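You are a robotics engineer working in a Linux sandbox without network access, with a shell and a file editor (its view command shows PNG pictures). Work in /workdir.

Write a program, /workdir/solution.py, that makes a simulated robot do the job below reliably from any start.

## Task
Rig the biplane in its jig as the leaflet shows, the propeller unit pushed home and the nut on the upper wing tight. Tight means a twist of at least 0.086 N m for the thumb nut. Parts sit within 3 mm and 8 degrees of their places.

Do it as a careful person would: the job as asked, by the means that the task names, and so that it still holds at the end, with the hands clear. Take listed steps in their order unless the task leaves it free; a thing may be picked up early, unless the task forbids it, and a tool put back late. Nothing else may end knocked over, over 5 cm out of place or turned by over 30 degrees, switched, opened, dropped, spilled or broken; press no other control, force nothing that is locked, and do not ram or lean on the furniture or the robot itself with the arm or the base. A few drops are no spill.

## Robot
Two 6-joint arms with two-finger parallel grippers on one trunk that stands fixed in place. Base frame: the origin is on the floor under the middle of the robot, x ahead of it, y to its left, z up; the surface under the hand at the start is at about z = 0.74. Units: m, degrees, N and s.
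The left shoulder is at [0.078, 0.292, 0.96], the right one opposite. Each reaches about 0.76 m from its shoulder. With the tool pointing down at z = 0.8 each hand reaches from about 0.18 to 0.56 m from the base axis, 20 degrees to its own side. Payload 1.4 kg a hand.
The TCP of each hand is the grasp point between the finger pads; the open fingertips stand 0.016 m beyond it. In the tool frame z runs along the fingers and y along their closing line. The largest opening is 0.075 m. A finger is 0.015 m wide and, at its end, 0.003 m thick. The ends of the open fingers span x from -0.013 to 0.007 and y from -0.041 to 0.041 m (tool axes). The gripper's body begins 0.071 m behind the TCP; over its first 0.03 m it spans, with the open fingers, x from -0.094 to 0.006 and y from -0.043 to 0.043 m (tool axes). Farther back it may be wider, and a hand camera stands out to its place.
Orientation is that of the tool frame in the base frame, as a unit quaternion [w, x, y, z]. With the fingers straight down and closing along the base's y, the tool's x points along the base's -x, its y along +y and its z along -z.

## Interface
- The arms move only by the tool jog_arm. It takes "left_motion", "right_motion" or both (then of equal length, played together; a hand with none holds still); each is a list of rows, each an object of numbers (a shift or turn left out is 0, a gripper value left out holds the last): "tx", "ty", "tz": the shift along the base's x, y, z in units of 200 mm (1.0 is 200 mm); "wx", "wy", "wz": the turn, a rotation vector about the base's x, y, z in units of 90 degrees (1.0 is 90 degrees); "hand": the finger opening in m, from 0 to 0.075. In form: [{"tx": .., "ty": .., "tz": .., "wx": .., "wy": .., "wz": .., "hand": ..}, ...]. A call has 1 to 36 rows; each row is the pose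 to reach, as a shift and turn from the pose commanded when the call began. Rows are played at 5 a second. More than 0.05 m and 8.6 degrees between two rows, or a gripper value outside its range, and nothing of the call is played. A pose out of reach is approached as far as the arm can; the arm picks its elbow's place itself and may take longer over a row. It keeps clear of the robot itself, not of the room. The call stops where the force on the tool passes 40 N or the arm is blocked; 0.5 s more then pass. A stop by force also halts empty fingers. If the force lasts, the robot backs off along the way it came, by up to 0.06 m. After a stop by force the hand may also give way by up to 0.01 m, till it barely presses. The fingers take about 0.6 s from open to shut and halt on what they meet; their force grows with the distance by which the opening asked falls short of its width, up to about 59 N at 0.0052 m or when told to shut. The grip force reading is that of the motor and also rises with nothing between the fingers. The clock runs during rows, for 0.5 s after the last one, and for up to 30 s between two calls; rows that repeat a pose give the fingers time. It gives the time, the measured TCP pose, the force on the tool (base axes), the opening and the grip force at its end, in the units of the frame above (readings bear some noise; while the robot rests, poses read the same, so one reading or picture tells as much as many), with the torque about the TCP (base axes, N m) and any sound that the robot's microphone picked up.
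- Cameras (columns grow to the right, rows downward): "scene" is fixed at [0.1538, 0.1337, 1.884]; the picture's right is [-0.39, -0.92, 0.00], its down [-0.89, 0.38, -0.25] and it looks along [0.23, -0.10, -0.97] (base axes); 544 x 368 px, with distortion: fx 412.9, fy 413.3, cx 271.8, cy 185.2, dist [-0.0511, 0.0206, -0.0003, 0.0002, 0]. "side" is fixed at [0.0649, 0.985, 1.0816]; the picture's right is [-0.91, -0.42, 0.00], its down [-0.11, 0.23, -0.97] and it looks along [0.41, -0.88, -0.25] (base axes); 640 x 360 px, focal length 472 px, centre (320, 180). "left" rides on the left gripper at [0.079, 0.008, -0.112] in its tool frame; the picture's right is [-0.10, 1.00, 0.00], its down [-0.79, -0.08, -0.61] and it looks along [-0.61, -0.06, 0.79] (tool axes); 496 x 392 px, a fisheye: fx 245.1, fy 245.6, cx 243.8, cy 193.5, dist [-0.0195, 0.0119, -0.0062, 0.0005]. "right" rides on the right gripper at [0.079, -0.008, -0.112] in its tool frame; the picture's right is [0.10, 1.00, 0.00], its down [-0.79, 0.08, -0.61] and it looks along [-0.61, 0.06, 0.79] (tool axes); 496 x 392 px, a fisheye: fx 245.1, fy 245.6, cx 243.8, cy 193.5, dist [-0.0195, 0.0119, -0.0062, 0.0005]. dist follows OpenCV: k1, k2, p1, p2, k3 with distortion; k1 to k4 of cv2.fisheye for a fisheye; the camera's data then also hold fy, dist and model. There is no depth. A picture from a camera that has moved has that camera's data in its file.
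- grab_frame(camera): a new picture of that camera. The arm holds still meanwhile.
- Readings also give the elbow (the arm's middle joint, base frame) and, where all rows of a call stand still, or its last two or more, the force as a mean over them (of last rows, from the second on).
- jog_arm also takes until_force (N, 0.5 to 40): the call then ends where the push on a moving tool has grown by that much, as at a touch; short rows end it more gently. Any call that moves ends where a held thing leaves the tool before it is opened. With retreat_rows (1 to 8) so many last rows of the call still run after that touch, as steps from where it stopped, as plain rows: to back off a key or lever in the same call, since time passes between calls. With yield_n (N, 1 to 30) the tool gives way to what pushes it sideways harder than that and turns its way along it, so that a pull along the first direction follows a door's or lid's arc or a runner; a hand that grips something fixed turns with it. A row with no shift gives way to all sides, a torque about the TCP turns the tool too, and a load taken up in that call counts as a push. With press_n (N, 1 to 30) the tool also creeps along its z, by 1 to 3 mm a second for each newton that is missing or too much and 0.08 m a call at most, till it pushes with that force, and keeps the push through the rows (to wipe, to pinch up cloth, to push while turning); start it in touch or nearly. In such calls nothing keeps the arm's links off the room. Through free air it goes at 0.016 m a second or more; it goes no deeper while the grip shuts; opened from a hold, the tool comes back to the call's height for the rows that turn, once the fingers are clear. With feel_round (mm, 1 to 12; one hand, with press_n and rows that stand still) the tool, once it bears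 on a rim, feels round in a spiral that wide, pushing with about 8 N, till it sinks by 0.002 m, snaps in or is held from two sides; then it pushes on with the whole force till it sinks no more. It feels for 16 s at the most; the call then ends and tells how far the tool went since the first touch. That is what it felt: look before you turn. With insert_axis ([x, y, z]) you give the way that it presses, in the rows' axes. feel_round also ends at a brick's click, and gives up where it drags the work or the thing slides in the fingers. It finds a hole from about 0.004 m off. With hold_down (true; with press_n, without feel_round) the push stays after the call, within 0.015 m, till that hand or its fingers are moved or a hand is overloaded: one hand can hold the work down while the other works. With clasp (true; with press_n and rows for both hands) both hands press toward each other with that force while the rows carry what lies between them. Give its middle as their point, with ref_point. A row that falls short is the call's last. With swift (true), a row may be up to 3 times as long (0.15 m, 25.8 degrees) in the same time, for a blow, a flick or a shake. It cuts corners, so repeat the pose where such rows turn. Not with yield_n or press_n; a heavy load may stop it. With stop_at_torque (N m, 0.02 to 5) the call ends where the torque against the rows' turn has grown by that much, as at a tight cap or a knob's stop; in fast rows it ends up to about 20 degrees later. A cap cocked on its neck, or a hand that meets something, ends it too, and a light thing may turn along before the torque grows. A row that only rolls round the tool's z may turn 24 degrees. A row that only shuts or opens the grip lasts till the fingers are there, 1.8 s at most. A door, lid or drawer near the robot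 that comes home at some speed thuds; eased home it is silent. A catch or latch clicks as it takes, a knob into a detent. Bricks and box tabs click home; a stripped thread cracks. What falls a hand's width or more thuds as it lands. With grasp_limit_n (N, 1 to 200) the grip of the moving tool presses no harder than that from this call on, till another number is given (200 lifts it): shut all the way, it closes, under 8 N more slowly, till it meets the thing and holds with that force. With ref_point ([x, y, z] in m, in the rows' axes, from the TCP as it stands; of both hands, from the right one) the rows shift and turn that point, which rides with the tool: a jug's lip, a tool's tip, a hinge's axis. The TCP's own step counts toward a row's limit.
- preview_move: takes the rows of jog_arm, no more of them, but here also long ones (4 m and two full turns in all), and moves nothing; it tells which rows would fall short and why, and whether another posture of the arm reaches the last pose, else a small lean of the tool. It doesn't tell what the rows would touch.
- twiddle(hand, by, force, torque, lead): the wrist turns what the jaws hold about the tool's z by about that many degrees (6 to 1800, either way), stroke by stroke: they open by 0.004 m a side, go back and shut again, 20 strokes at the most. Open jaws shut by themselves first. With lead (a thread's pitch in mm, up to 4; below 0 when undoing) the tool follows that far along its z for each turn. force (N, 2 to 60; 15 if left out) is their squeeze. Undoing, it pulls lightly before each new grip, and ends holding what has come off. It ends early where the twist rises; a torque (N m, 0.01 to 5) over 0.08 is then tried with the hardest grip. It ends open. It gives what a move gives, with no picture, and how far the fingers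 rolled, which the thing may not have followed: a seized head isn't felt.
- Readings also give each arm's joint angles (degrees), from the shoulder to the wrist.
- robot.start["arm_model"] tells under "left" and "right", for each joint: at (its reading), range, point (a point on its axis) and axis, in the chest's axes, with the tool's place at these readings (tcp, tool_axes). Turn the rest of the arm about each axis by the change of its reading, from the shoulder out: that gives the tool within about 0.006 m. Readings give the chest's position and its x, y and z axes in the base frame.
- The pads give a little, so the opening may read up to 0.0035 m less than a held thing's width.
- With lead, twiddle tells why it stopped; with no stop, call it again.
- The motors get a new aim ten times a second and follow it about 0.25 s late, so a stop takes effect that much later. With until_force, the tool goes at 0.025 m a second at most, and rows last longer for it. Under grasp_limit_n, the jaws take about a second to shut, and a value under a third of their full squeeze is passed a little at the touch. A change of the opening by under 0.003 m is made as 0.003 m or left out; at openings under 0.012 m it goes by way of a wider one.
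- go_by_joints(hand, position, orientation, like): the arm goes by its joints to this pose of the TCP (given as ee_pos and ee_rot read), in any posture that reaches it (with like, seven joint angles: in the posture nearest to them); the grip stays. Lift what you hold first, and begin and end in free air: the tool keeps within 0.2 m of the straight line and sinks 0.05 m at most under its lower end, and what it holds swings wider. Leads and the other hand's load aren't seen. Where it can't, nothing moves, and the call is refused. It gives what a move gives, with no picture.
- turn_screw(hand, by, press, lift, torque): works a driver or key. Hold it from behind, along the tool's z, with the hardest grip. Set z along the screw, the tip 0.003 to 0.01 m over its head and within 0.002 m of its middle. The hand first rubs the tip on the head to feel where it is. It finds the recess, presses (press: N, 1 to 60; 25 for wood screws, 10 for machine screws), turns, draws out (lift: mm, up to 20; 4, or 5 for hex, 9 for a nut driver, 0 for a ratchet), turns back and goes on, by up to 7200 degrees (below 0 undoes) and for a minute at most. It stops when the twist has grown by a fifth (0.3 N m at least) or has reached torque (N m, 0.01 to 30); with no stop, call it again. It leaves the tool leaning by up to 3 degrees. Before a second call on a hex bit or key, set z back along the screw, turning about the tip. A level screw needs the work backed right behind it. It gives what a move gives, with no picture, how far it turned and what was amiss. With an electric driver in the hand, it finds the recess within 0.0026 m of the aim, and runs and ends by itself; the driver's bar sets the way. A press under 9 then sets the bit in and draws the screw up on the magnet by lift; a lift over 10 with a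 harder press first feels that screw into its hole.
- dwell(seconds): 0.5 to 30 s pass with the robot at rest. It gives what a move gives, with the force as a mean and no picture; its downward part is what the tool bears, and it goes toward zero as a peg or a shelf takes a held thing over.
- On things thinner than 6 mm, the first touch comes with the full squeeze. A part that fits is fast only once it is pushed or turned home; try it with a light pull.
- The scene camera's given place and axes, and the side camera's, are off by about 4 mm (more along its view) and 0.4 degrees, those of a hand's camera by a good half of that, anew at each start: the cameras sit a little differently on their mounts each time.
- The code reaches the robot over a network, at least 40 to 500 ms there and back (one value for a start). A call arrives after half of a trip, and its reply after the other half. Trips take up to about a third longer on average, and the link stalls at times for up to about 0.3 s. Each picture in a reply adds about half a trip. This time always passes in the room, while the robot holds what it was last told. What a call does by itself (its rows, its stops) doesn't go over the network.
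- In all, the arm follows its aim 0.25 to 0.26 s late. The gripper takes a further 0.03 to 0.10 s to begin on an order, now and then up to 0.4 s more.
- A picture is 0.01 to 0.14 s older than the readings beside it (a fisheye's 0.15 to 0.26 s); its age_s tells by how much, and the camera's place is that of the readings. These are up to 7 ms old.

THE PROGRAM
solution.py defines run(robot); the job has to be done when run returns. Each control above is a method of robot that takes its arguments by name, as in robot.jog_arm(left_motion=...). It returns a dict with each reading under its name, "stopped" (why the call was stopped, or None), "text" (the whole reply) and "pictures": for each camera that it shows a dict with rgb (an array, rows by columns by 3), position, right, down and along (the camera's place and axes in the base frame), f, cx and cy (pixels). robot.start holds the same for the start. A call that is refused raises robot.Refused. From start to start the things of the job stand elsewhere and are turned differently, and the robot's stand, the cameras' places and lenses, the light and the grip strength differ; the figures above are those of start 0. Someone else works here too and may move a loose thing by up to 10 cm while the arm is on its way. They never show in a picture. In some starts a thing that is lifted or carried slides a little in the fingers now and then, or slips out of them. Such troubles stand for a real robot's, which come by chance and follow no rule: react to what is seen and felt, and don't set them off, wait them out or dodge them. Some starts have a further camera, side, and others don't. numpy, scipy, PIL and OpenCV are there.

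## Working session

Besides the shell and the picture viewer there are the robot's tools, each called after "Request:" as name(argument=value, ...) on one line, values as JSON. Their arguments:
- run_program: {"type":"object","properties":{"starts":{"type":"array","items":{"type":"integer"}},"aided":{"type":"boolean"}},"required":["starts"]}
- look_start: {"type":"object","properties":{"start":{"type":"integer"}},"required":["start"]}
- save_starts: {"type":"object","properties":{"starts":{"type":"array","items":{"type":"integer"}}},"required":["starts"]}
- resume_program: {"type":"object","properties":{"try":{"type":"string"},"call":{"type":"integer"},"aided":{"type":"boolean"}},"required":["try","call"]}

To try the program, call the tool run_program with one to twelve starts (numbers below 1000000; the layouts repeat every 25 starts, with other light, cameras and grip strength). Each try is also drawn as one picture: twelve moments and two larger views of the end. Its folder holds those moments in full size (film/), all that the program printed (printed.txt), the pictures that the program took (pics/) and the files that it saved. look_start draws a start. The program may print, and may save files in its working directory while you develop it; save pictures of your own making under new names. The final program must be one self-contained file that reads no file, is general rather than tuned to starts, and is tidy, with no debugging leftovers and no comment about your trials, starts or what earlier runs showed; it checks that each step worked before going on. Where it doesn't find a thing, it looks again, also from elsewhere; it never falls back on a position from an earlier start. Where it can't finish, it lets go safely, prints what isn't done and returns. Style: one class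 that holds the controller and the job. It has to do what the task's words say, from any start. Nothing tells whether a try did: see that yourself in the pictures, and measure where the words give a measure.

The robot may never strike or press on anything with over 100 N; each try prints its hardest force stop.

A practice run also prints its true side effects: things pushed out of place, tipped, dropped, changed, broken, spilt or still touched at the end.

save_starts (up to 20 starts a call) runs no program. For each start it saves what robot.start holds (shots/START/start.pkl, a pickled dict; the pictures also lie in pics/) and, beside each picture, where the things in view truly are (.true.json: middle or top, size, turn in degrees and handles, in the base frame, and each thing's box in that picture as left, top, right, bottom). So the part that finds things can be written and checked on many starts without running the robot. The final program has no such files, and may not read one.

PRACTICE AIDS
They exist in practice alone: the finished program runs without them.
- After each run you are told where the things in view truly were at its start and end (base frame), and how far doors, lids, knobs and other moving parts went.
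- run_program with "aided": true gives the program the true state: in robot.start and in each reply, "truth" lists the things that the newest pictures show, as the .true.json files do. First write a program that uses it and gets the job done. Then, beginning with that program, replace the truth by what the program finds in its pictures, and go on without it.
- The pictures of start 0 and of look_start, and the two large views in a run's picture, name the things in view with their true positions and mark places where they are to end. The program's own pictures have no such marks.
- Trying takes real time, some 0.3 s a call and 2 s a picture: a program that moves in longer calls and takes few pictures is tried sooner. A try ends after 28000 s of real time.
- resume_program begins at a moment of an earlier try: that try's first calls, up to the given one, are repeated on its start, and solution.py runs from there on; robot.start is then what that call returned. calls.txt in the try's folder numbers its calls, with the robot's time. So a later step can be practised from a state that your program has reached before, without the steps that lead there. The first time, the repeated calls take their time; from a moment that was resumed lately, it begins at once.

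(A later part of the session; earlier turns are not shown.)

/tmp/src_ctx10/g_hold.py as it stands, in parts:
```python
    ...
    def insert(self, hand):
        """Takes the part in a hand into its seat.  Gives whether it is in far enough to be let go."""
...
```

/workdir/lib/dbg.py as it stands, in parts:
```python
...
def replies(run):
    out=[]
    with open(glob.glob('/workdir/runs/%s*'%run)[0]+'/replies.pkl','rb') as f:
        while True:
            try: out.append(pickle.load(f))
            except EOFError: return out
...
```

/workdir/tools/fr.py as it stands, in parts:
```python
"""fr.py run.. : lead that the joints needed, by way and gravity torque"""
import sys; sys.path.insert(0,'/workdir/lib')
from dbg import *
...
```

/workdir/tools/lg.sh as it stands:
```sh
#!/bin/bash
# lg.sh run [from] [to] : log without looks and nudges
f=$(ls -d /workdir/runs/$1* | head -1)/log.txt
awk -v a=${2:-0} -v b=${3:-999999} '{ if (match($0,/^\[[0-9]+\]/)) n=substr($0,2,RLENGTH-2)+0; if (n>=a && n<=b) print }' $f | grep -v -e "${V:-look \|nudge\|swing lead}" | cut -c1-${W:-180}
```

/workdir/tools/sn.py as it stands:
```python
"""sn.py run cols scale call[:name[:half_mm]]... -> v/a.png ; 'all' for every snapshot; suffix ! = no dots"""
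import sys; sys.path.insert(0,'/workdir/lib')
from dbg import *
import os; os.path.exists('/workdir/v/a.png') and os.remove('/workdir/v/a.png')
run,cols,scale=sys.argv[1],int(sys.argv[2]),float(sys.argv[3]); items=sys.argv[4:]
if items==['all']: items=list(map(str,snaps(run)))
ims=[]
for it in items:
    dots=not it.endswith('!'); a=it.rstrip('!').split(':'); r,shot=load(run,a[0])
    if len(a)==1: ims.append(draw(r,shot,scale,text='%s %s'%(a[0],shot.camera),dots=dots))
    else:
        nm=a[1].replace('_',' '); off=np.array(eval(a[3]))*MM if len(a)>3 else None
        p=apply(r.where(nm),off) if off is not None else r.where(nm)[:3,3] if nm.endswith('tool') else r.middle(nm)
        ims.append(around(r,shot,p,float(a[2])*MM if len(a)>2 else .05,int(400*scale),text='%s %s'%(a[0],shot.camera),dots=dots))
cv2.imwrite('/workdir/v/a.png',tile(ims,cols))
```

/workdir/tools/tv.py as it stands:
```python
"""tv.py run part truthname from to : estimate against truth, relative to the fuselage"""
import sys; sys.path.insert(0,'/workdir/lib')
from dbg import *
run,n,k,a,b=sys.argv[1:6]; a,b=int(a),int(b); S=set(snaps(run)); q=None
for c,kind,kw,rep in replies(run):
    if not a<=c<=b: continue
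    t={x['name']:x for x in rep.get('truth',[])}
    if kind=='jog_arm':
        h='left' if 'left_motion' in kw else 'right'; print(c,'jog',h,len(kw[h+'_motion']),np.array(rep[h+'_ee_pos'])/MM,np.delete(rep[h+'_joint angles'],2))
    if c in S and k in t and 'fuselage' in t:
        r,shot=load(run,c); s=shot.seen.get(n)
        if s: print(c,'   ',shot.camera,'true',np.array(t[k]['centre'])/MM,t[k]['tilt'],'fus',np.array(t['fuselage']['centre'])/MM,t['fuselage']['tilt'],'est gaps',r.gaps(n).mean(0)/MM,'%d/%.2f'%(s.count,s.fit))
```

```bash
cd /workdir; export OMP_NUM_THREADS=1 OPENBLAS_NUM_THREADS=1; for s in 103 104 105 107 111 114 122 123 124; do echo "== $s"; awk '/plan propeller/{p=$0} /take propeller True/{if(!d){print p; on=1}} on&&/lowered|confirm prop|press |pressed|inspect prop|fitted prop/{print} /fitted propeller|TROUBLE the prop/{if(on){d=1; on=0}}' runs/042_start$s/log.txt | cut -c1-130; done; ls runs/042_start105/snaps | sed -n '/036/,/039/p' | tr '\n' ' '
```

```text
== 103
[423] plan propeller right  1.9 lean 22 21 at [-9.71  0.    3.43] 3.7s
[510]     lowered gaps [-4.87 -0.03 -1.7  -4.86 -0.03 -1.86] rot [-0.77  0.48 -0.04] doubt 0.40
[517]     lowered gaps [-4.96 -0.13 -1.68 -5.03 -0.13 -1.85] rot [-0.84  0.49  0.36] doubt 0.36
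[524]     lowered gaps [-4.92  0.21 -1.17 -5.02  0.21 -1.29] rot [-0.6   0.63  0.47] doubt 0.35
[531]     lowered gaps [-5.29 -0.07 -1.41 -5.41 -0.07 -1.61] rot [-0.98  0.75  0.57] doubt 0.44
[535]     confirm propeller gaps [-5.65 -0.4  -1.29 -5.38 -0.4  -1.33] rot [-0.21 -4.27 -1.26] doubt 0.62
[539] inspect propeller True [-62.08  -0.32  59.81  -1.35  -5.03  -0.29] doubt 0.4
== 104
[391] plan propeller right  2.0 lean 24 24 at [-10.95   0.     1.52] 4.2s
[440]     lowered gaps [-1.79  0.11 -1.64 -1.84  0.11 -1.69] rot [-0.25  0.01  0.26] doubt 0.37
[444]     confirm propeller gaps [-2.79  0.22 -2.02 -2.83  0.22 -2.1 ] rot [-0.35 -3.29  0.19] doubt 0.61
[450] inspect propeller True [-60.87   0.91  59.59   0.16  -3.55  -0.42] doubt 0.3
[452] press right 1 [-0.02 -0.01  0.  ] [ 26.23  13.62  60.73 -22.    36.62 -45.69]
[468] inspect propeller True [-59.11   0.7   62.17   1.    -2.79   1.27] doubt 0.9
[468]     pressed gaps [-1.35  0.65  0.73 -1.59  0.64  1.02] rot [ 1.39 -2.74  1.09] doubt 0.96
[471] press right 1 [-0.   -0.03  0.  ] [ 25.84  13.07  59.18 -18.34  37.25 -46.78]
[485] inspect propeller True [-59.56  -0.9   62.7    0.38  -4.23   0.67] doubt 1.1
[485]     pressed gaps [-2.09 -0.91  1.82 -2.18 -0.91  1.96] rot [ 0.68 -4.16  0.41] doubt 1.15
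[487] press right 1 [-0.05 -0.01  0.  ] [ 23.39  15.15  62.73 -27.79  41.55 -45.88]
[502] inspect propeller True [-57.76   0.37  60.14   0.1   -2.29  -0.6 ] doubt 1.0
[502] MARK fitted propeller clock 903.0 cpu 127 14:52:34
== 105
[323] plan propeller right  1.8 lean 19 20 at [-9.93  0.    2.16] 2.3s
[367]     lowered gaps [-4.6   0.43 -0.38 -4.74  0.43 -0.35] rot [ 0.12 -0.76  0.69] doubt 0.43
[374]     lowered gaps [-4.84  0.51 -0.28 -4.99  0.51 -0.29] rot [-0.02 -0.58  0.74] doubt 0.35
[381]     lowered gaps [-5.11  0.24 -2.3  -5.32  0.24 -2.38] rot [-0.36 -0.42  1.02] doubt 0.35
[388]     lowered gaps [-5.07  0.57 -0.85 -5.22  0.57 -0.84] rot [0.01 0.16 0.69] doubt 0.33
[392]     confirm propeller gaps [-6.35  0.43 -1.44 -6.38  0.43 -1.22] rot [ 1.05 -4.97  0.09] doubt 0.57
[395] inspect propeller True [-63.2    0.13  59.87  -0.88  -6.06  -0.19] doubt 0.3
== 107
[571] plan propeller right  1.9 lean 22 22 at [-10.7    0.     1.27] 3.9s
[630]     lowered gaps [-2.64  0.25 -1.03 -2.67  0.25 -1.05] rot [-0.12  0.06  0.16] doubt 0.33
[634]     confirm propeller gaps [-3.25  0.11 -1.97 -3.06  0.11 -1.86] rot [ 0.48 -2.85 -0.92] doubt 0.62
[637] press right 1 [ 0.   -0.07  0.  ] [ 48.13  22.47  30.98  25.29  -5.93 -39.38]
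[650] inspect propeller True [-57.78   0.17  60.61   0.27  -2.55  -0.38] doubt 1.0
[650] MARK fitted propeller clock 1323.8 cpu 209 15:02:18
== 111
[313] plan propeller right  1.8 lean 20 20 at [-10.85   0.     2.76] 4.4s
[389]     lowered gaps [-3.09  0.33 -0.86 -3.23  0.33 -0.82] rot [ 0.17 -1.22  0.65] doubt 0.77
[393]     confirm propeller gaps [-4.23 -0.19  0.18 -4.14 -0.19  0.28] rot [ 0.43 -6.9  -0.45] doubt 0.66
[396] inspect propeller True [-61.34  -0.51  60.29  -0.35  -6.3    0.22] doubt 0.4
[398] press left 2 [-0.02 -0.03  0.  ] [-61.68  57.34 -20.64  70.55  27.21  23.66]
[410] inspect propeller True [-58.04  -0.03  60.46  -0.15  -2.95  -0.19] doubt 1.1
[410] MARK fitted propeller clock 893.7 cpu 110 14:52:50
== 114
[317] plan propeller right  1.8 lean 25 25 at [-9.8   0.    2.34] 4.1s
[359]     lowered gaps [-1.88  0.65 -0.83 -2.05  0.65 -0.77] rot [ 0.29 -0.33  0.78] doubt 0.46
[363]     confirm propeller gaps [-4.11 -0.03 -1.14 -3.98 -0.03 -1.1 ] rot [ 0.15 -5.19 -0.64] doubt 0.66
[366] press right 0 [0.65 0.98 0.  ] [ 59.58  41.59  12.6   29.46 -58.99  53.14]
[378] inspect propeller True [-60.85   0.16  60.62   0.32  -1.67   0.15] doubt 1.2
[378]     pressed gaps [-3.45 -0.33 -1.27 -3.56 -0.33 -1.22] rot [ 0.24 -1.9   0.54] doubt 1.59
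[380] press right 0 [0.73 0.83 0.  ] [ 60.08  44.41   8.76  34.34 -61.58  51.28]
[392] inspect propeller True [-58.04   0.99  60.22   0.65  -2.23   0.47] doubt 1.1
[392] MARK fitted propeller clock 884.9 cpu 106 14:51:43
== 122
[516] plan propeller right  1.8 lean 24 25 at [-9.64  0.    1.72] 2.6s
[555]     lowered gaps [-4.48 -0.25 -2.51 -4.56 -0.25 -2.52] rot [-0.05  0.33  0.42] doubt 0.42
[562]     lowered gaps [-4.64 -0.33 -1.78 -4.7  -0.33 -1.83] rot [-0.21  0.37  0.3 ] doubt 0.36
[569]     lowered gaps [-4.55 -0.27 -1.58 -4.59 -0.27 -1.64] rot [-0.3   0.24  0.16] doubt 0.35
[576]     lowered gaps [-4.6  -0.1  -1.59 -4.63 -0.1  -1.63] rot [-0.19  0.29  0.12] doubt 0.35
[580]     confirm propeller gaps [-5.35  0.12 -1.77 -5.35  0.12 -1.72] rot [ 0.25 -5.24 -0.01] doubt 0.58
[585] inspect propeller True [-62.29   0.83  59.56  -0.24  -5.27  -0.1 ] doubt 0.4
== 123
[353] plan propeller right  1.8 lean 17 17 at [-10.29   0.     2.25] 4.1s
[388]     lowered gaps [-3.89 -0.4  -1.2  -3.93 -0.4  -1.19] rot [0.06 0.5  0.2 ] doubt 0.38
[395]     lowered gaps [-4.17 -0.42 -1.11 -4.25 -0.42 -1.14] rot [-0.15  0.52  0.35] doubt 0.38
[402]     lowered gaps [-4.46 -0.49 -0.92 -4.55 -0.49 -0.95] rot [-0.17  0.47  0.44] doubt 0.38
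[409]     lowered gaps [-4.42 -0.48 -0.79 -4.47 -0.48 -0.81] rot [-0.14  0.35  0.24] doubt 0.38
[413]     confirm propeller gaps [-4.4  -0.31 -0.53 -4.43 -0.31 -0.56] rot [-0.17  0.46  0.18] doubt 2.25
[416] press right 0 [0.9  0.98 0.  ] [ 55.97  35.75  17.51  37.03 -57.8   74.94]
[430] inspect propeller True [-58.03   0.29  60.3    0.12  -2.46   0.15] doubt 1.0
[430] MARK fitted propeller clock 780.7 cpu 115 14:51:36
== 124
[434] plan propeller right  1.9 lean 20 20 at [-10.57   0.     4.  ] 2.7s
[495]     lowered gaps [-2.63 -0.04 -0.78 -2.73 -0.04 -0.87] rot [-0.43 -0.75  0.49] doubt 0.99
[499]     confirm propeller gaps [-3.44  0.31 -1.49 -3.44  0.31 -1.39] rot [ 0.45 -5.05 -0.02] doubt 0.64
[503] press left 0 [-0.91  0.99  0.  ] [-55.88  36.91  21.83  29.6   63.19 -50.09]
[515] inspect propeller True [-57.78   1.12  60.57   0.28  -3.14   0.6 ] doubt 0.8
[515] MARK fitted propeller clock 1071.4 cpu 128 14:55:06
0036.pkl 0039.pkl 0363.pkl 0364.pkl 0366.pkl 0367.pkl 0370.pkl 0371.pkl 0373.pkl 0374.pkl 0377.pkl 0378.pkl 0380.pkl 0381.pkl 0384.pkl 0385.pkl 0387.pkl 0388.pkl 0391.pkl 
```

```bash
cd /workdir; export OMP_NUM_THREADS=1 OPENBLAS_NUM_THREADS=1; python3 tools/sn.py 042_start105 3 1.0 363:propeller:40 364:propeller:40 373:propeller:40! 374:propeller:40! 391:propeller:40! 392:propeller:40!
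```

```text
(no output)
```

View /workdir/v/a.png

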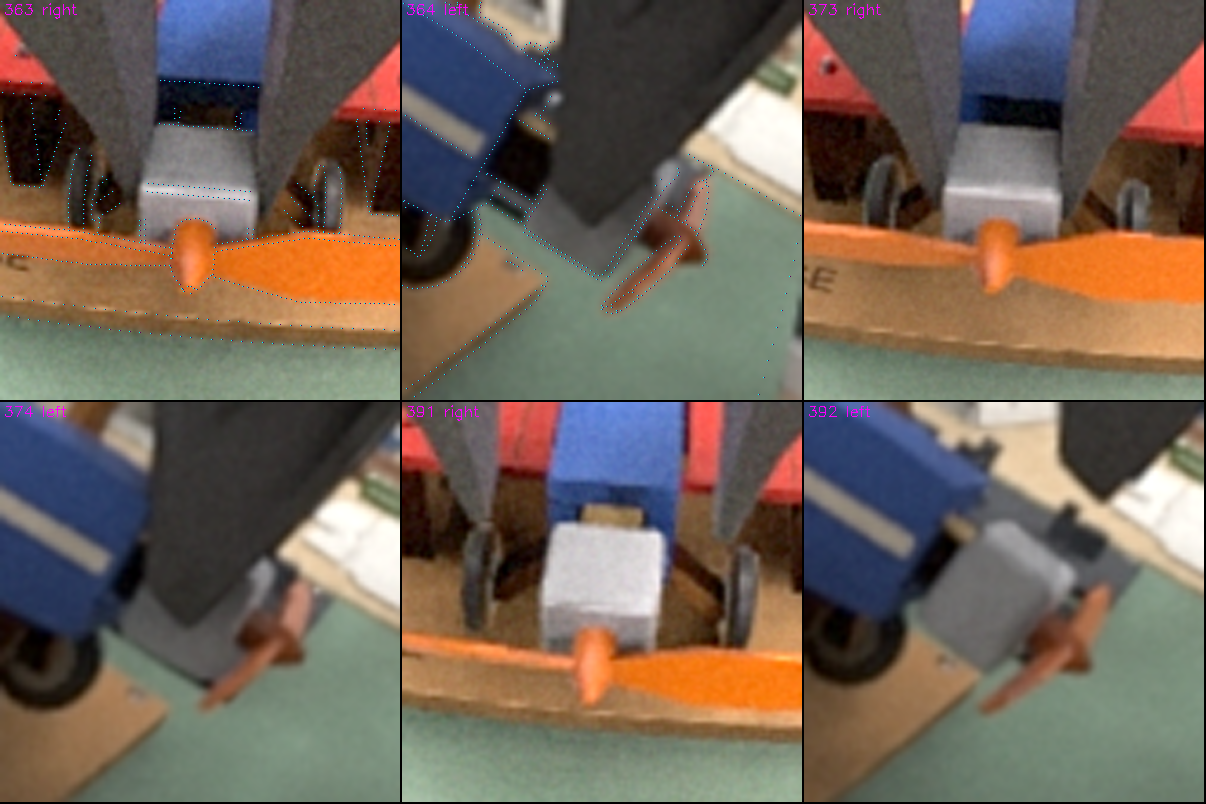

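```bash
cd /workdir; W=140 tools/lg.sh 042_start111 410 540 | grep -v "settle" | head -70; V=xxx W=200 tools/lg.sh 042_start111 50 61
```

```text
[410] inspect propeller True [-58.04  -0.03  60.46  -0.15  -2.95  -0.19] doubt 1.1
[410] MARK fitted propeller clock 893.7 cpu 110 14:52:50
[414] inspect pylon True [ 253.55 -265.06   -0.27  -42.49    1.25    0.39] doubt 0.4
[414] plan pylon right  1.3 lean 36 37 at [ 0.62  0.   17.13] 1.1s
[433] take pylon True width 11.1 force 28.4 off plan [ 0.44 -0.46  0.2  -0.77 -1.47  0.06]
[438] MARK ready pylon clock 966.4 cpu 118 14:54:06
[440]     miss 2.49 gaps [-0.56  3.42 46.93 -0.56  3.17 46.69] rot [ 0.39  0.74 -0.79] doubt 2.49
[446]     miss 3.76 gaps [-0.32  4.88 42.13 -0.32  4.6  41.8 ] rot [ 0.28  1.02 -0.89] doubt 2.40
[449]     miss 1.04 gaps [ 1.3   1.92 41.86  1.3   2.12 41.64] rot [-1.01  0.71  0.64] doubt 2.53
[452]     miss 1.08 gaps [ 1.44  0.39 42.7   1.44  0.52 42.49] rot [-1.17  0.66  0.42] doubt 2.62
[456]     miss 1.26 gaps [ 1.99  0.62 42.48  1.99  0.77 42.29] rot [-1.1   0.6   0.47] doubt 2.57
[459]     miss 2.04 gaps [ 2.81  1.22 41.41  2.8   1.57 41.15] rot [-0.89  0.82  1.13] doubt 2.65
[462]     miss 1.25 gaps [ 2.04  0.96 41.51  2.03  0.99 41.14] rot [-0.36  1.18  0.09] doubt 2.76
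[465]     miss 1.64 gaps [-0.65  1.2  41.45 -0.66  1.51 40.89] rot [-0.6  1.8  1. ] doubt 2.72
[468]     miss 0.65 gaps [ 0.83  1.71 42.23  0.83  1.65 41.8 ] rot [-0.13  1.37 -0.19] doubt 2.79
[471]     miss 1.22 gaps [ 1.29  2.44 43.13  1.29  2.51 42.73] rot [-0.17  1.29  0.22] doubt 2.78
[475]     miss 1.99 gaps [-0.24  2.6  40.54 -0.24  2.64 40.02] rot [-0.1   1.67  0.13] doubt 2.75
[478]     miss 1.54 gaps [-0.74  0.63 40.26 -0.75  0.85 39.77] rot [-0.88  1.55  0.7 ] doubt 2.84
[481]     miss 3.48 gaps [ 1.45 -2.1  42.06  1.44 -2.3  41.78] rot [-0.82  0.89 -0.63] doubt 0.90
[484]     miss 1.93 gaps [-1.05  1.61 40.59 -1.06  1.4  40.09] rot [ 0.29  1.6  -0.69] doubt 2.09
[487]     miss 1.71 gaps [ 2.57  0.91 42.09  2.56  0.73 41.87] rot [ 0.08  0.71 -0.56] doubt 2.38
[490]     miss 1.12 gaps [-0.03  0.43 41.29 -0.04  0.76 40.85] rot [-0.57  1.39  1.05] doubt 2.52
[493]     miss 0.99 gaps [ 1.81  1.17 41.62  1.81  1.1  41.32] rot [ 0.08  0.96 -0.22] doubt 2.63
[496]     miss 1.82 gaps [ 2.71  1.81 42.7   2.71  1.92 42.45] rot [0.14 0.82 0.34] doubt 2.63
[500]     miss 1.22 gaps [ 0.52  0.24 42.83  0.52  0.37 42.44] rot [-0.17  1.23  0.44] doubt 2.71
[504]     miss 0.98 gaps [ 0.82  0.16 41.57  0.81  0.33 41.16] rot [-0.2   1.29  0.54] doubt 2.70
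[506] refit pylon 0.23 -> 0.41 [-0.84  0.22 -1.34  0.74  0.2   0.55]
[507]     miss 1.56 gaps [ 1.85  1.77 39.75  1.85  1.73 39.5 ] rot [ 1.01  0.81 -0.12] doubt 1.06
[510]     miss 0.52 gaps [ 0.49  1.24 39.51  0.49  1.12 39.21] rot [ 0.74  0.94 -0.4 ] doubt 0.94
[519]     swung gaps [-0.56 -1.38 32.2  -0.57 -1.6  31.75] rot [-0.37  1.44 -0.7 ] doubt 3.40
[519] MARK entered pylon clock 1109.8 cpu 177 14:58:11
[521] refit upper wing 0.25 -> 0.42 [ 0.1  -0.02  0.01 -1.02 -0.01  0.88]
[522] refit pylon 0.26 -> 0.58 [ 3.37  1.12 -2.34  0.65 -3.67 -1.09]
[522]     lowered gaps [ 0.34 -7.81 -3.1   0.31 -8.04 -2.13] rot [-1.48 -3.1  -0.76] doubt 3.29
[525] refit lower wing 0.12 -> 0.38 [ 0.52  0.16  4.02 -3.83  0.1   1.52]
[525] reseat lower wing 0.38 0.38 [ 2.19  0.16  8.27 -0.67 -0.15  0.54]
[525] reseat propeller 0.09 0.09 [-1.38  0.25 -5.65 -1.03  0.21 -4.77]
[526] reseat lower wing 0.04 0.04 [ 2.19  0.16  8.27 -0.67 -0.15  0.54]
[526] reseat propeller 0.06 0.06 [-1.38  0.25 -5.65 -1.03  0.21 -4.77]
[526]     shaken gaps [ -2.04 -14.3  -14.49  -2.07 -15.08 -13.8 ] rot [ 1.36 -2.23 -2.45] doubt 3.29
[528] reseat lower wing 0.38 0.38 [ 2.39  0.14  8.19 -0.58 -0.17  0.48]
[528] reseat propeller 0.11 0.11 [-1.49  0.34 -5.66 -1.11  0.3  -4.78]
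[529] reseat lower wing 0.05 0.05 [ 2.39  0.14  8.19 -0.58 -0.17  0.48]
[529] reseat propeller 0.09 0.09 [-1.49  0.34 -5.66 -1.11  0.3  -4.78]
[529]     lowered gaps [ -1.83 -10.29  -6.35  -1.84 -10.86  -6.27] rot [ 2.05 -0.3  -1.83] doubt 3.13
[531] reseat lower wing 0.35 0.35 [ 2.66  0.17  8.22 -0.51 -0.15  0.46]
[531] reseat propeller 0.10 0.10 [-1.59  0.34 -5.62 -1.18  0.3  -4.75]
[532] reseat lower wing 0.04 0.04 [ 2.66  0.17  8.22 -0.51 -0.15  0.46]
[532] reseat propeller 0.11 0.11 [-1.59  0.34 -5.62 -1.18  0.3  -4.75]
[532]     lowered gaps [ -2.08  -9.52  -5.44  -2.09 -10.06  -5.49] rot [ 3.13  0.13 -1.71] doubt 2.78
[534] reseat lower wing 0.32 0.32 [ 3.03  0.25  8.33 -0.45 -0.09  0.5 ]
[534] reseat propeller 0.11 0.11 [-1.77  0.48 -5.77 -1.37  0.44 -4.88]
[535] reseat lower wing 0.04 0.04 [ 3.03  0.25  8.33 -0.45 -0.09  0.51]
[535] reseat propeller 0.05 0.05 [-1.77  0.48 -5.77 -1.37  0.44 -4.88]
[535]     lowered gaps [-2.88 -7.24 -8.59 -2.89 -7.83 -8.74] rot [ 3.12  0.44 -1.9 ] doubt 2.70
[536] TROUBLE the pylon didn't go in
[536] MARK trouble clock 1152.4 cpu 189 14:59:26
[50] look right q 0.67 fin 8/0.76 LS 40/0.71 RS 35/0.74 pro 43/0.61 pyl 32/0.65 nut 30/0.22 fus 190/0.70
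[50] search fuselage right True [ 163.06 -329.37   26.41  -98.06   11.82   -0.05]
[50] inspect fuselage True [ 162.94 -329.22   27.27  -98.06   11.83   -0.17] doubt 0.5
[50] plan fuselage right  0.4 lean 7 4 at [-37.18   0.    17.47] 1.2s
[52] look right q 0.70 jig 67/0.55 fin 15/0.81 LS 33/0.74 RS 30/0.69 pro 62/0.72 nut 25/0.35 fus 92/0.68
[52] search propeller right True [ -49.29 -360.55   30.55    0.02    0.24   -0.36]
[52] inspect propeller True [ -49.1  -360.78   30.33   -0.03    0.32   -0.45] doubt 1.2
[52] plan propeller right  1.9 lean 17 16 at [-10.43   0.     4.63] 3.4s
[54] look right q 0.61 fin 6/0.87 RS 4/0.81 pyl 21/0.45 fus 134/0.60
[54] search pylon right True [ 277.83 -211.37    7.04  -36.02    9.76   80.48]
[55] STOP jog_arm stopped in row 25 (right hand): the force on the tool passed its limit at 40 N (the readings are from after the stop); the commanded pose is now the measured one
[56] travel right False [ 13.68  51.03  -9.71  12.92   5.85 -94.16] 0.1s
[58] look right q 0.54 jig 133/0.47 LW 25/0.44 UW 14/0.68 fus 86/0.61 pyl 34/0.17
[58] search pylon right True [ 253.01 -264.85   -0.02  -43.02   -0.19    0.31]
[61] look right q 0.67 jig 60/0.53 LS 14/0.79 nut 27/0.42 fus 121/0.69 pyl 26/0.59
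[61] inspect pylon True [ 253.16 -264.64   -0.49  -42.5     0.18    0.1 ] doubt 0.6
[61] plan pylon right  1.4 lean 41 40 at [-4.72  0.   17.64] 0.6s
```

```bash
cd /workdir; export OMP_NUM_THREADS=1 OPENBLAS_NUM_THREADS=1; V=nudge W=170 tools/lg.sh 042_start111 428 452 | grep -v "swing\|settle"; python3 tools/sn.py 042_start111 3 1.0 433:pylon:40 439:pylon:40 440:pylon:40 440:pylon:40! 481:pylon:40 519:pylon:40;  python3 tools/tv.py 042_start111 pylon "wing pylon" 433 480 2>&1 | head -20
```

```text
[430] look right q 0.62 pyl 36/0.51
[433] look right q 0.72 pyl 23/0.58
[433] take pylon True width 11.1 force 28.4 off plan [ 0.44 -0.46  0.2  -0.77 -1.47  0.06]
[435] look right q 0.29 jig 94/0.46 LW 161/0.11 tai 23/0.02 LS 15/0.75 UW 41/0.21 fus 125/0.07 pro 11/0.05 nut 20/0.58 pyl 21/0.24
[437] look right q 0.29 jig 96/0.47 LW 161/0.11 tai 23/0.02 LS 15/0.75 UW 41/0.19 fus 127/0.07 pro 12/0.07 nut 20/0.59 pyl 21/0.24
[438] look left q 0.15 jig 89/0.26 LW 127/0.06 tai 42/0.05 fin 16/0.16 LS 6/0.88 UW 38/0.22 fus 172/0.07 pro 15/0.02 nut 13/0.53 pyl 24/0.70
[438] MARK ready pylon clock 966.4 cpu 118 14:54:06
[439] look right q 0.29 jig 99/0.46 LW 161/0.12 tai 23/0.01 LS 15/0.70 UW 42/0.21 fus 128/0.07 pro 11/0.06 nut 20/0.58 pyl 21/0.28
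[440] look left q 0.15 jig 89/0.26 LW 129/0.06 tai 44/0.04 fin 16/0.19 LS 6/0.89 UW 38/0.19 fus 170/0.07 pro 14/0.02 nut 13/0.49 pyl 24/0.73
[440]     miss 2.49 gaps [-0.56  3.42 46.93 -0.56  3.17 46.69] rot [ 0.39  0.74 -0.79] doubt 2.49
[445] look right q 0.29 jig 98/0.47 LW 160/0.12 tai 21/0.01 LS 16/0.71 RS 3/0.83 UW 42/0.21 fus 136/0.08 pro 14/0.06 nut 20/0.57 pyl 19/0.21
[446] look left q 0.15 jig 90/0.28 LW 126/0.06 tai 44/0.07 fin 17/0.19 UW 38/0.20 fus 166/0.08 pro 14/0.02 nut 13/0.50 pyl 23/0.73
[446]     miss 3.76 gaps [-0.32  4.88 42.13 -0.32  4.6  41.8 ] rot [ 0.28  1.02 -0.89] doubt 2.40
[448] look right q 0.29 jig 99/0.49 LW 162/0.11 tai 21/0.01 LS 14/0.77 UW 41/0.23 fus 130/0.07 pro 15/0.04 nut 20/0.61 pyl 17/0.22
[449] look left q 0.15 jig 90/0.25 LW 127/0.04 tai 44/0.05 fin 17/0.17 UW 38/0.21 fus 169/0.08 pro 15/0.03 nut 13/0.49 pyl 24/0.71
[449]     miss 1.04 gaps [ 1.3   1.92 41.86  1.3   2.12 41.64] rot [-1.01  0.71  0.64] doubt 2.53
[451] look right q 0.29 jig 99/0.47 LW 162/0.12 tai 21/0.01 LS 15/0.79 UW 41/0.22 fus 130/0.06 pro 15/0.06 nut 20/0.58 pyl 19/0.25
[452] look left q 0.15 jig 88/0.26 LW 128/0.05 tai 44/0.05 fin 16/0.19 LS 4/0.90 UW 39/0.23 fus 169/0.07 pro 14/0.02 nut 13/0.56 pyl 22/0.71
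[452]     miss 1.08 gaps [ 1.44  0.39 42.7   1.44  0.52 42.49] rot [-1.17  0.66  0.42] doubt 2.62
433     right true [ 667. -251.  773.] 1 fus [454.  15. 802.] 0 est gaps [ 255.78 -266.89  -56.09] 23/0.58
434 jog right 19 [405.7  33.1 898.9] [ 49.3  28.5  91.8  30.1 115.8  45.1]
435     right true [414.  20. 875.] 1 fus [462.  44. 802.] 93 est gaps [ 0.44  3.07 47.05] 21/0.24
436 jog left 36 [447.6  95.4 872.6] [  9.9  27.8 115.    4.8  50.9  62. ]
437     right true [414.  19. 874.] 0 fus [462.  44. 802.] 93 est gaps [ 0.27  2.48 46.93] 21/0.24
438     left true [414.  19. 874.] 0 fus [462.  44. 802.] 93 est gaps [ 1.09  4.5  46.22] 24/0.70
439     right true [414.  19. 874.] 0 fus [462.  44. 802.] 93 est gaps [ 1.09  4.5  46.22] 21/0.28
440     left true [414.  19. 874.] 0 fus [462.  44. 802.] 93 est gaps [-0.56  3.29 46.81] 24/0.73
441 jog right 4 [404.5  32.8 897.3] [ 49.3  28.5  92.1  30.  115.8  45.1]
442 jog right 4 [404.9  31.7 893.9] [ 49.2  28.9  92.1  30.  115.7  45. ]
443 jog right 4 [404.8  31.8 893.2] [ 49.2  29.   92.1  29.9 115.7  45. ]
444 jog right 1 [404.6  32.4 894.3] [ 49.3  28.9  92.   30.  115.8  45.1]
445     right true [413.  18. 870.] 1 fus [462.  44. 802.] 93 est gaps [-1.28  2.68 42.61] 19/0.21
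446     left true [413.  18. 870.] 1 fus [462.  44. 802.] 93 est gaps [-0.32  4.74 41.96] 23/0.73
447 jog right 6 [405.5  29.6 894.4] [ 49.3  28.9  92.1  30.1 116.3  43.1]
448     right true [414.  15. 871.] 2 fus [462.  44. 802.] 93 est gaps [ 0.6   1.06 42.34] 17/0.22
449     left true [414.  15. 871.] 2 fus [462.  44. 802.] 93 est gaps [ 1.3   2.02 41.75] 24/0.71
450 jog right 2 [405.9  29.2 894.7] [ 49.2  28.8  92.1  30.1 116.5  43.3]
451     right true [415.  15. 871.] 2 fus [462.  44. 802.] 93 est gaps [ 1.67  1.29 42.23] 19/0.25
452     left true [415.  15. 871.] 2 fus [462.  44. 802.] 93 est gaps [ 1.44  0.45 42.6 ] 22/0.71
```

View /workdir/v/a.png

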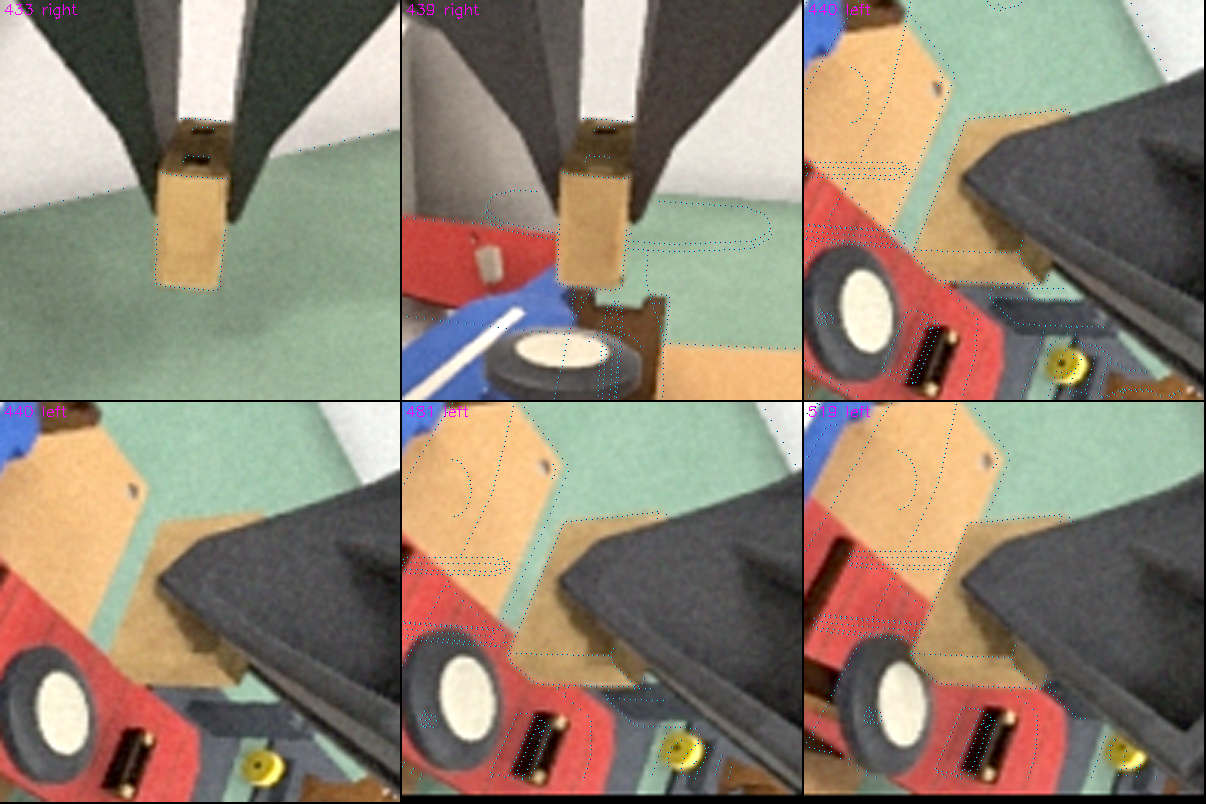

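```bash
cd /workdir; export OMP_NUM_THREADS=1 OPENBLAS_NUM_THREADS=1; V=nudge W=170 tools/lg.sh 042_start111 396 430 | grep -v "swing"; python3 tools/tv.py 042_start111 fuselage "fuselage" 396 436 2>&1 | cut -c1-120
```

```text
[396] reseat propeller 0.71 0.71 [-4.14 -0.33 -0.21 -4.04 -0.33 -0.12]
[396] look left q 0.69 jig 64/0.67 LW 69/0.50 tai 19/0.67 fus 193/0.71 pro 77/0.71 pyl 10/0.86
[396] inspect propeller True [-61.34  -0.51  60.29  -0.35  -6.3    0.22] doubt 0.4
[398] press left 2 [-0.02 -0.03  0.  ] [-61.68  57.34 -20.64  70.55  27.21  23.66]
[399] reseat propeller 0.43 0.43 [-4.13 -0.24 -0.28 -4.04 -0.24 -0.19]
[399] look left q 0.56 jig 115/0.61 LW 146/0.52 tai 32/0.59 fin 5/0.78 LS 17/0.75 RS 16/0.57 fus 139/0.45 pro 94/0.43 pyl 8/0.82 nut 7/0.54
[400] settle left True [-1.34  0.59 -0.6   0.15  0.22  0.08] in 1
[401] reseat propeller 0.53 0.53 [-4.12 -0.22 -0.34 -4.04 -0.22 -0.25]
[401] look left q 0.57 jig 107/0.60 LW 146/0.49 tai 33/0.61 fin 5/0.81 LS 15/0.72 RS 14/0.55 fus 145/0.45 pro 95/0.53 pyl 9/0.86
[402] settle left True [-0.31 -0.19  0.    0.43  0.05  0.07] in 1
[410] look left q 0.65 jig 109/0.66 LW 125/0.59 tai 18/0.67 fin 6/0.70 LS 5/0.69 RS 4/0.74 UW 6/0.84 fus 145/0.61 pyl 10/0.82 nut 17/0.48 pro 95/0.53
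[410] inspect propeller True [-58.04  -0.03  60.46  -0.15  -2.95  -0.19] doubt 1.1
[410] MARK fitted propeller clock 893.7 cpu 110 14:52:50
[414] look right q 0.57 jig 81/0.47 LW 46/0.34 tai 5/0.68 fin 3/0.41 UW 9/0.74 fus 61/0.57 pro 14/0.62 pyl 26/0.69 nut 24/0.49
[414] inspect pylon True [ 253.55 -265.06   -0.27  -42.49    1.25    0.39] doubt 0.4
[414] plan pylon right  1.3 lean 36 37 at [ 0.62  0.   17.13] 1.1s
[417] look right q 0.76 pyl 28/0.71
[422] settle right True [-0.38  1.19 -0.99 -1.6  -0.24 -0.05] in 5
[423] look right q 0.74 pyl 35/0.70
[429] settle right False [ 1.45 -0.05  0.26 -0.97 -0.76  0.46] in 6
[430] look right q 0.62 pyl 36/0.51
396     left true [454.  15. 802.] 0 fus [454.  15. 802.] 0 est gaps [ 0.25 -0.3   0.04] 193/0.71
397 jog left 3 [339.5 -12.1 884.9] [ 36.9  38.8  78.2  58.6  52.8 -32.8]
398 jog left 23 [299.2  14.  809.2] [ 63.7  55.7  72.9  69.1 116.  -21.6]
399     left true [454.  15. 802.] 0 fus [454.  15. 802.] 0 est gaps [ 0.26 -0.31  0.06] 139/0.45
400 jog left 5 [306.7  14.8 810.9] [ 62.9  56.4  71.5  69.8 116.9 -22.5]
401     left true [454.  15. 802.] 0 fus [454.  15. 802.] 0 est gaps [ 0.26 -0.28  0.08] 145/0.45
402 jog left 6 [314.1  15.3 811.1] [ 62.   56.8  70.4  69.9 116.8 -23.6]
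403 jog left 10 [322.2  14.2 819. ] [ 59.5  59.   63.3  76.  112.1 -27.2]
404 jog left 5 [324.6  13.2 818.2] [ 59.4  59.   63.2  75.4 112.3 -27.2]
405 jog left 1 [322.9  14.5 819. ] [ 59.4  59.   63.2  76.  112.1 -27.2]
406 jog left 8 [303.8  15.6 817.4] [ 61.6  56.7  68.2  74.1 111.7 -25.3]
407 jog left 6 [303.8   9.9 849.1] [ 61.9  54.6  64.3  79.5 111.7 -24.7]
408 jog left 3 [303.7   9.9 849. ] [ 61.9  54.6  64.3  79.5 111.7 -24.7]
409 jog left 24 [373.1  24.8 880. ] [ 51.2  22.  106.4  24.9 118.5  11.9]
410     left true [454.  15. 802.] 0 fus [454.  15. 802.] 0 est gaps [ 0.26 -0.3   0.03] 145/0.61
411 jog left 35 [184.3 358.2 995.7] [-25.1 -24.5 119.4  80.   89.9  -0.2]
412 jog right 3 [ 183.6 -357.7  994.1] [-25.2 -25.1 120.1  79.6  89.8   0. ]
413 jog right 26 [ 626.  -279.3  888.1] [ -1.7  49.2  59.6  43.   64.4 -60.1]
414     right true [454.  15. 802.] 0 fus [454.  15. 802.] 0 est gaps [ 0.29 -0.32 -0.03] 61/0.57
415 jog right 3 [ 625.7 -279.9  887.9] [ -1.8  49.2  59.7  43.   64.4 -60.1]
416 jog right 28 [ 657.1 -230.2  799.9] [ 11.2  64.7  51.5  33.1 116.9  45.2]
418 jog right 7 [ 664.  -236.6  788.8] [ 10.5  67.4  48.9  32.5 116.9  44.7]
419 jog right 2 [ 663.2 -237.8  787.5] [ 10.4  67.2  49.3  32.4 116.9  44.6]
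420 jog right 2 [ 660.3 -237.8  786.6] [ 10.3  67.2  49.2  33.4 116.5  44.9]
421 jog right 2 [ 663.  -238.7  786.9] [  9.9  67.2  49.2  32.8 115.4  45.1]
422 jog right 2 [ 662.2 -238.7  786.6] [  9.8  67.2  49.3  32.9 115.1  44.9]
424 jog right 7 [ 675.7 -241.6  775.4] [  9.8  71.8  43.4  32.8 116.7  44. ]
425 jog right 6 [ 665.9 -243.4  772. ] [  9.8  71.6  43.6  35.1 116.7  43.5]
426 jog right 2 [ 671.1 -244.   773.8] [  9.6  71.5  43.8  33.8 116.4  44.4]
427 jog right 2 [ 669.2 -242.2  774.1] [  9.7  71.5  43.5  34.6 116.2  44.2]
428 jog right 2 [ 668.7 -242.3  772.4] [  9.5  71.6  43.4  34.7 115.3  44.2]
429 jog right 2 [ 668.1 -243.4  772.2] [  9.5  71.4  44.   34.5 115.8  44.7]
431 jog right 7 [ 668.7 -243.5  772.7] [  9.5  71.4  43.8  34.5 115.8  44.7]
432 jog right 8 [ 669.9 -244.   795.3] [  9.4  70.6  40.2  39.2 115.8  44.7]
434 jog right 19 [405.7  33.1 898.9] [ 49.3  28.5  91.8  30.1 115.8  45.1]
435     right true [462.  44. 802.] 93 fus [462.  44. 802.] 93 est gaps [ 0.29 -0.32 -0.03] 125/0.07
436 jog left 36 [447.6  95.4 872.6] [  9.9  27.8 115.    4.8  50.9  62. ]
```

```bash
cd /workdir; cat tools/fr.py | head -40; python3 - <<'E'
import sys; sys.path.insert(0,'/workdir/lib')
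from dbg import *
R=replies('042_start111')
for c,k,kw,r in R:
    if c in (434,55): print(c,r['text'][:900])
E
```

```text
"""fr.py run.. : lead that the joints needed, by way and gravity torque"""
import sys; sys.path.insert(0,'/workdir/lib')
from dbg import *
def calls(run):
    st=pickle.load(open(glob.glob('/workdir/runs/%s*'%run)[0]+'/start.pkl','rb'))
    base={h:pose(np.add(st["chest position"], st["arm_model"][h]["point"][0] * (X + Y))) for h in HANDS}
    Q=lambda rep,h:(np.delete(rep[h+"_joint angles"],2)-[0,0,90,0,90,0])*JOINT_SIGNS[h]*DEG
    cmd={}; last=st
    for c,k,kw,rep in replies(run):
        if k=='go_by_joints': cmd[kw['hand']]=pose(kw['position'],Rotation.from_quat(np.roll(kw['orientation'],-1)).as_rotvec())
        if k=='jog_arm':
            h='left' if 'left_motion' in kw else 'right'
            T=np.array([shifted(cmd[h],np.array([r[a] for a in('tx','ty','tz','wx','wy','wz')])*six(200,90)) for r in kw[h+'_motion']]); cmd[h]=T[-1]
            if not rep['stopped'] and 'out of reach' not in rep['text']: yield Bag(call=c,hand=h,rows=joints_for(base[h],T),q0=Q(last,h),q=Q(rep,h),width=rep[h+'_gripper_width'])
        if k!='grab_frame': last=rep
if __name__=='__main__':
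  for run in sys.argv[1:]:
    D=[c for c in calls(run) if len(c.rows)>=5 and np.abs(c.rows[-2]-c.rows[-3]).max()<1e-4 and np.abs(c.rows[-1]-c.rows[-2]).max()>.2*DEG]
    print(run,len(D))
    for h in HANDS:
      for j in range(6):
        d=np.array([(np.sign(c.rows[-2,j]-c.rows[-1,j]),(c.rows[-2,j]-c.q[j])/DEG,weight_torques(links(np.eye(4),c.q))[j]) for c in D if c.hand==h and abs(c.q[j]-c.q0[j])>1*DEG and abs(c.rows[-2,j]-c.rows[-1,j])>.45*DEAD_BAND[j]])
        o=''
        for s in(1,-1):
            e=d[d[:,0]==s] if len(d) else []
            if len(e)>5:
                p=np.polyfit(e[:,2],e[:,1],1) if j and np.ptp(e[:,2])>.05 else [0,e[:,1].mean()]
                o+=' | %+d n%3d mean %5.2f sd %.2f slope %5.2f at0 %5.2f res %.2f'%(s,len(e),e[:,1].mean(),e[:,1].std(),p[0],p[1],(e[:,1]-np.polyval(p,e[:,2])).std())
        if len(d): print(h[0],j+1,'tq %4.1f..%4.1f'%(d[:,2].min(),d[:,2].max()),o)
55 clock: 174.7
left_ee_pos: [0.1829, 0.3576, 0.9955]
left_ee_rot: [0.043, -0.216, 0.975, 0.01]
left_wrist_force: [0.4, 0.4, 0.5]
left_torque: [0.01, -0.01, 0.01]
left_gripper_width: 0.075
left_finger_force: 0.0
left_joint angles: [-25.0, -24.9, 0.0, 119.7, 80.1, 90.0, -0.2]
left_elbow: [-0.023, 0.261, 1.199]
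right_ee_pos: [0.6492, -0.2008, 0.8643]
right_ee_rot: [0.32, -0.505, 0.76, -0.255]
right_wrist_force: [3.6, 1.2, 0.7]
right_torque: [0.05, 0.02, 0.1]
right_gripper_width: 0.075
right_finger_force: 0.0
right_joint angles: [17.5, 48.1, 0.0, 79.0, 6.9, 106.6, -56.7]
right_elbow: [0.266, -0.2349, 1.1359]
right joints allow a turn about the tool's z of: [170.0, -60.0]
chest position: [0.0002, -0.0001, 0.96]
chest axes: [[1.0, 0.0, 0.0], [0.0, 1.0, 0.0], [0.0, 0.0, 1.0]]
stops so far: 1, the hardest at 40 N
stopped in row 25 (right hand): the force on the tool passed its limit at 40 N (the r
434 clock: 955.5
left_ee_pos: [0.1846, 0.3583, 0.9963]
left_ee_rot: [0.044, -0.215, 0.975, 0.009]
left_wrist_force: [0.7, -0.1, -0.2]
left_torque: [0.0, 0.01, 0.01]
left_gripper_width: 0.075
left_finger_force: 0.1
left_joint angles: [-25.1, -24.5, 0.0, 119.3, 80.0, 89.9, -0.2]
left_elbow: [-0.021, 0.2621, 1.1999]
right_ee_pos: [0.4057, 0.0331, 0.8989]
right_ee_rot: [0.328, 0.022, 0.944, 0.036]
right_wrist_force: [2.3, 2.8, 0.6]
right_torque: [0.05, 0.04, -0.04]
right_gripper_width: 0.0111
right_finger_force: 28.4
right_joint angles: [49.3, 28.5, 0.0, 91.8, 30.1, 115.8, 45.1]
right_elbow: [0.1551, -0.1901, 1.192]
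right joints allow a turn about the tool's z of: [70.0, -170.0]
chest position: [0.0002, -0.0001, 0.96]
chest axes: [[1.0, 0.0, 0.0], [0.0, 1.0, 0.0], [0.0, 0.0, 1.0]]
stops so far: 1, the hardest at 40 N
```

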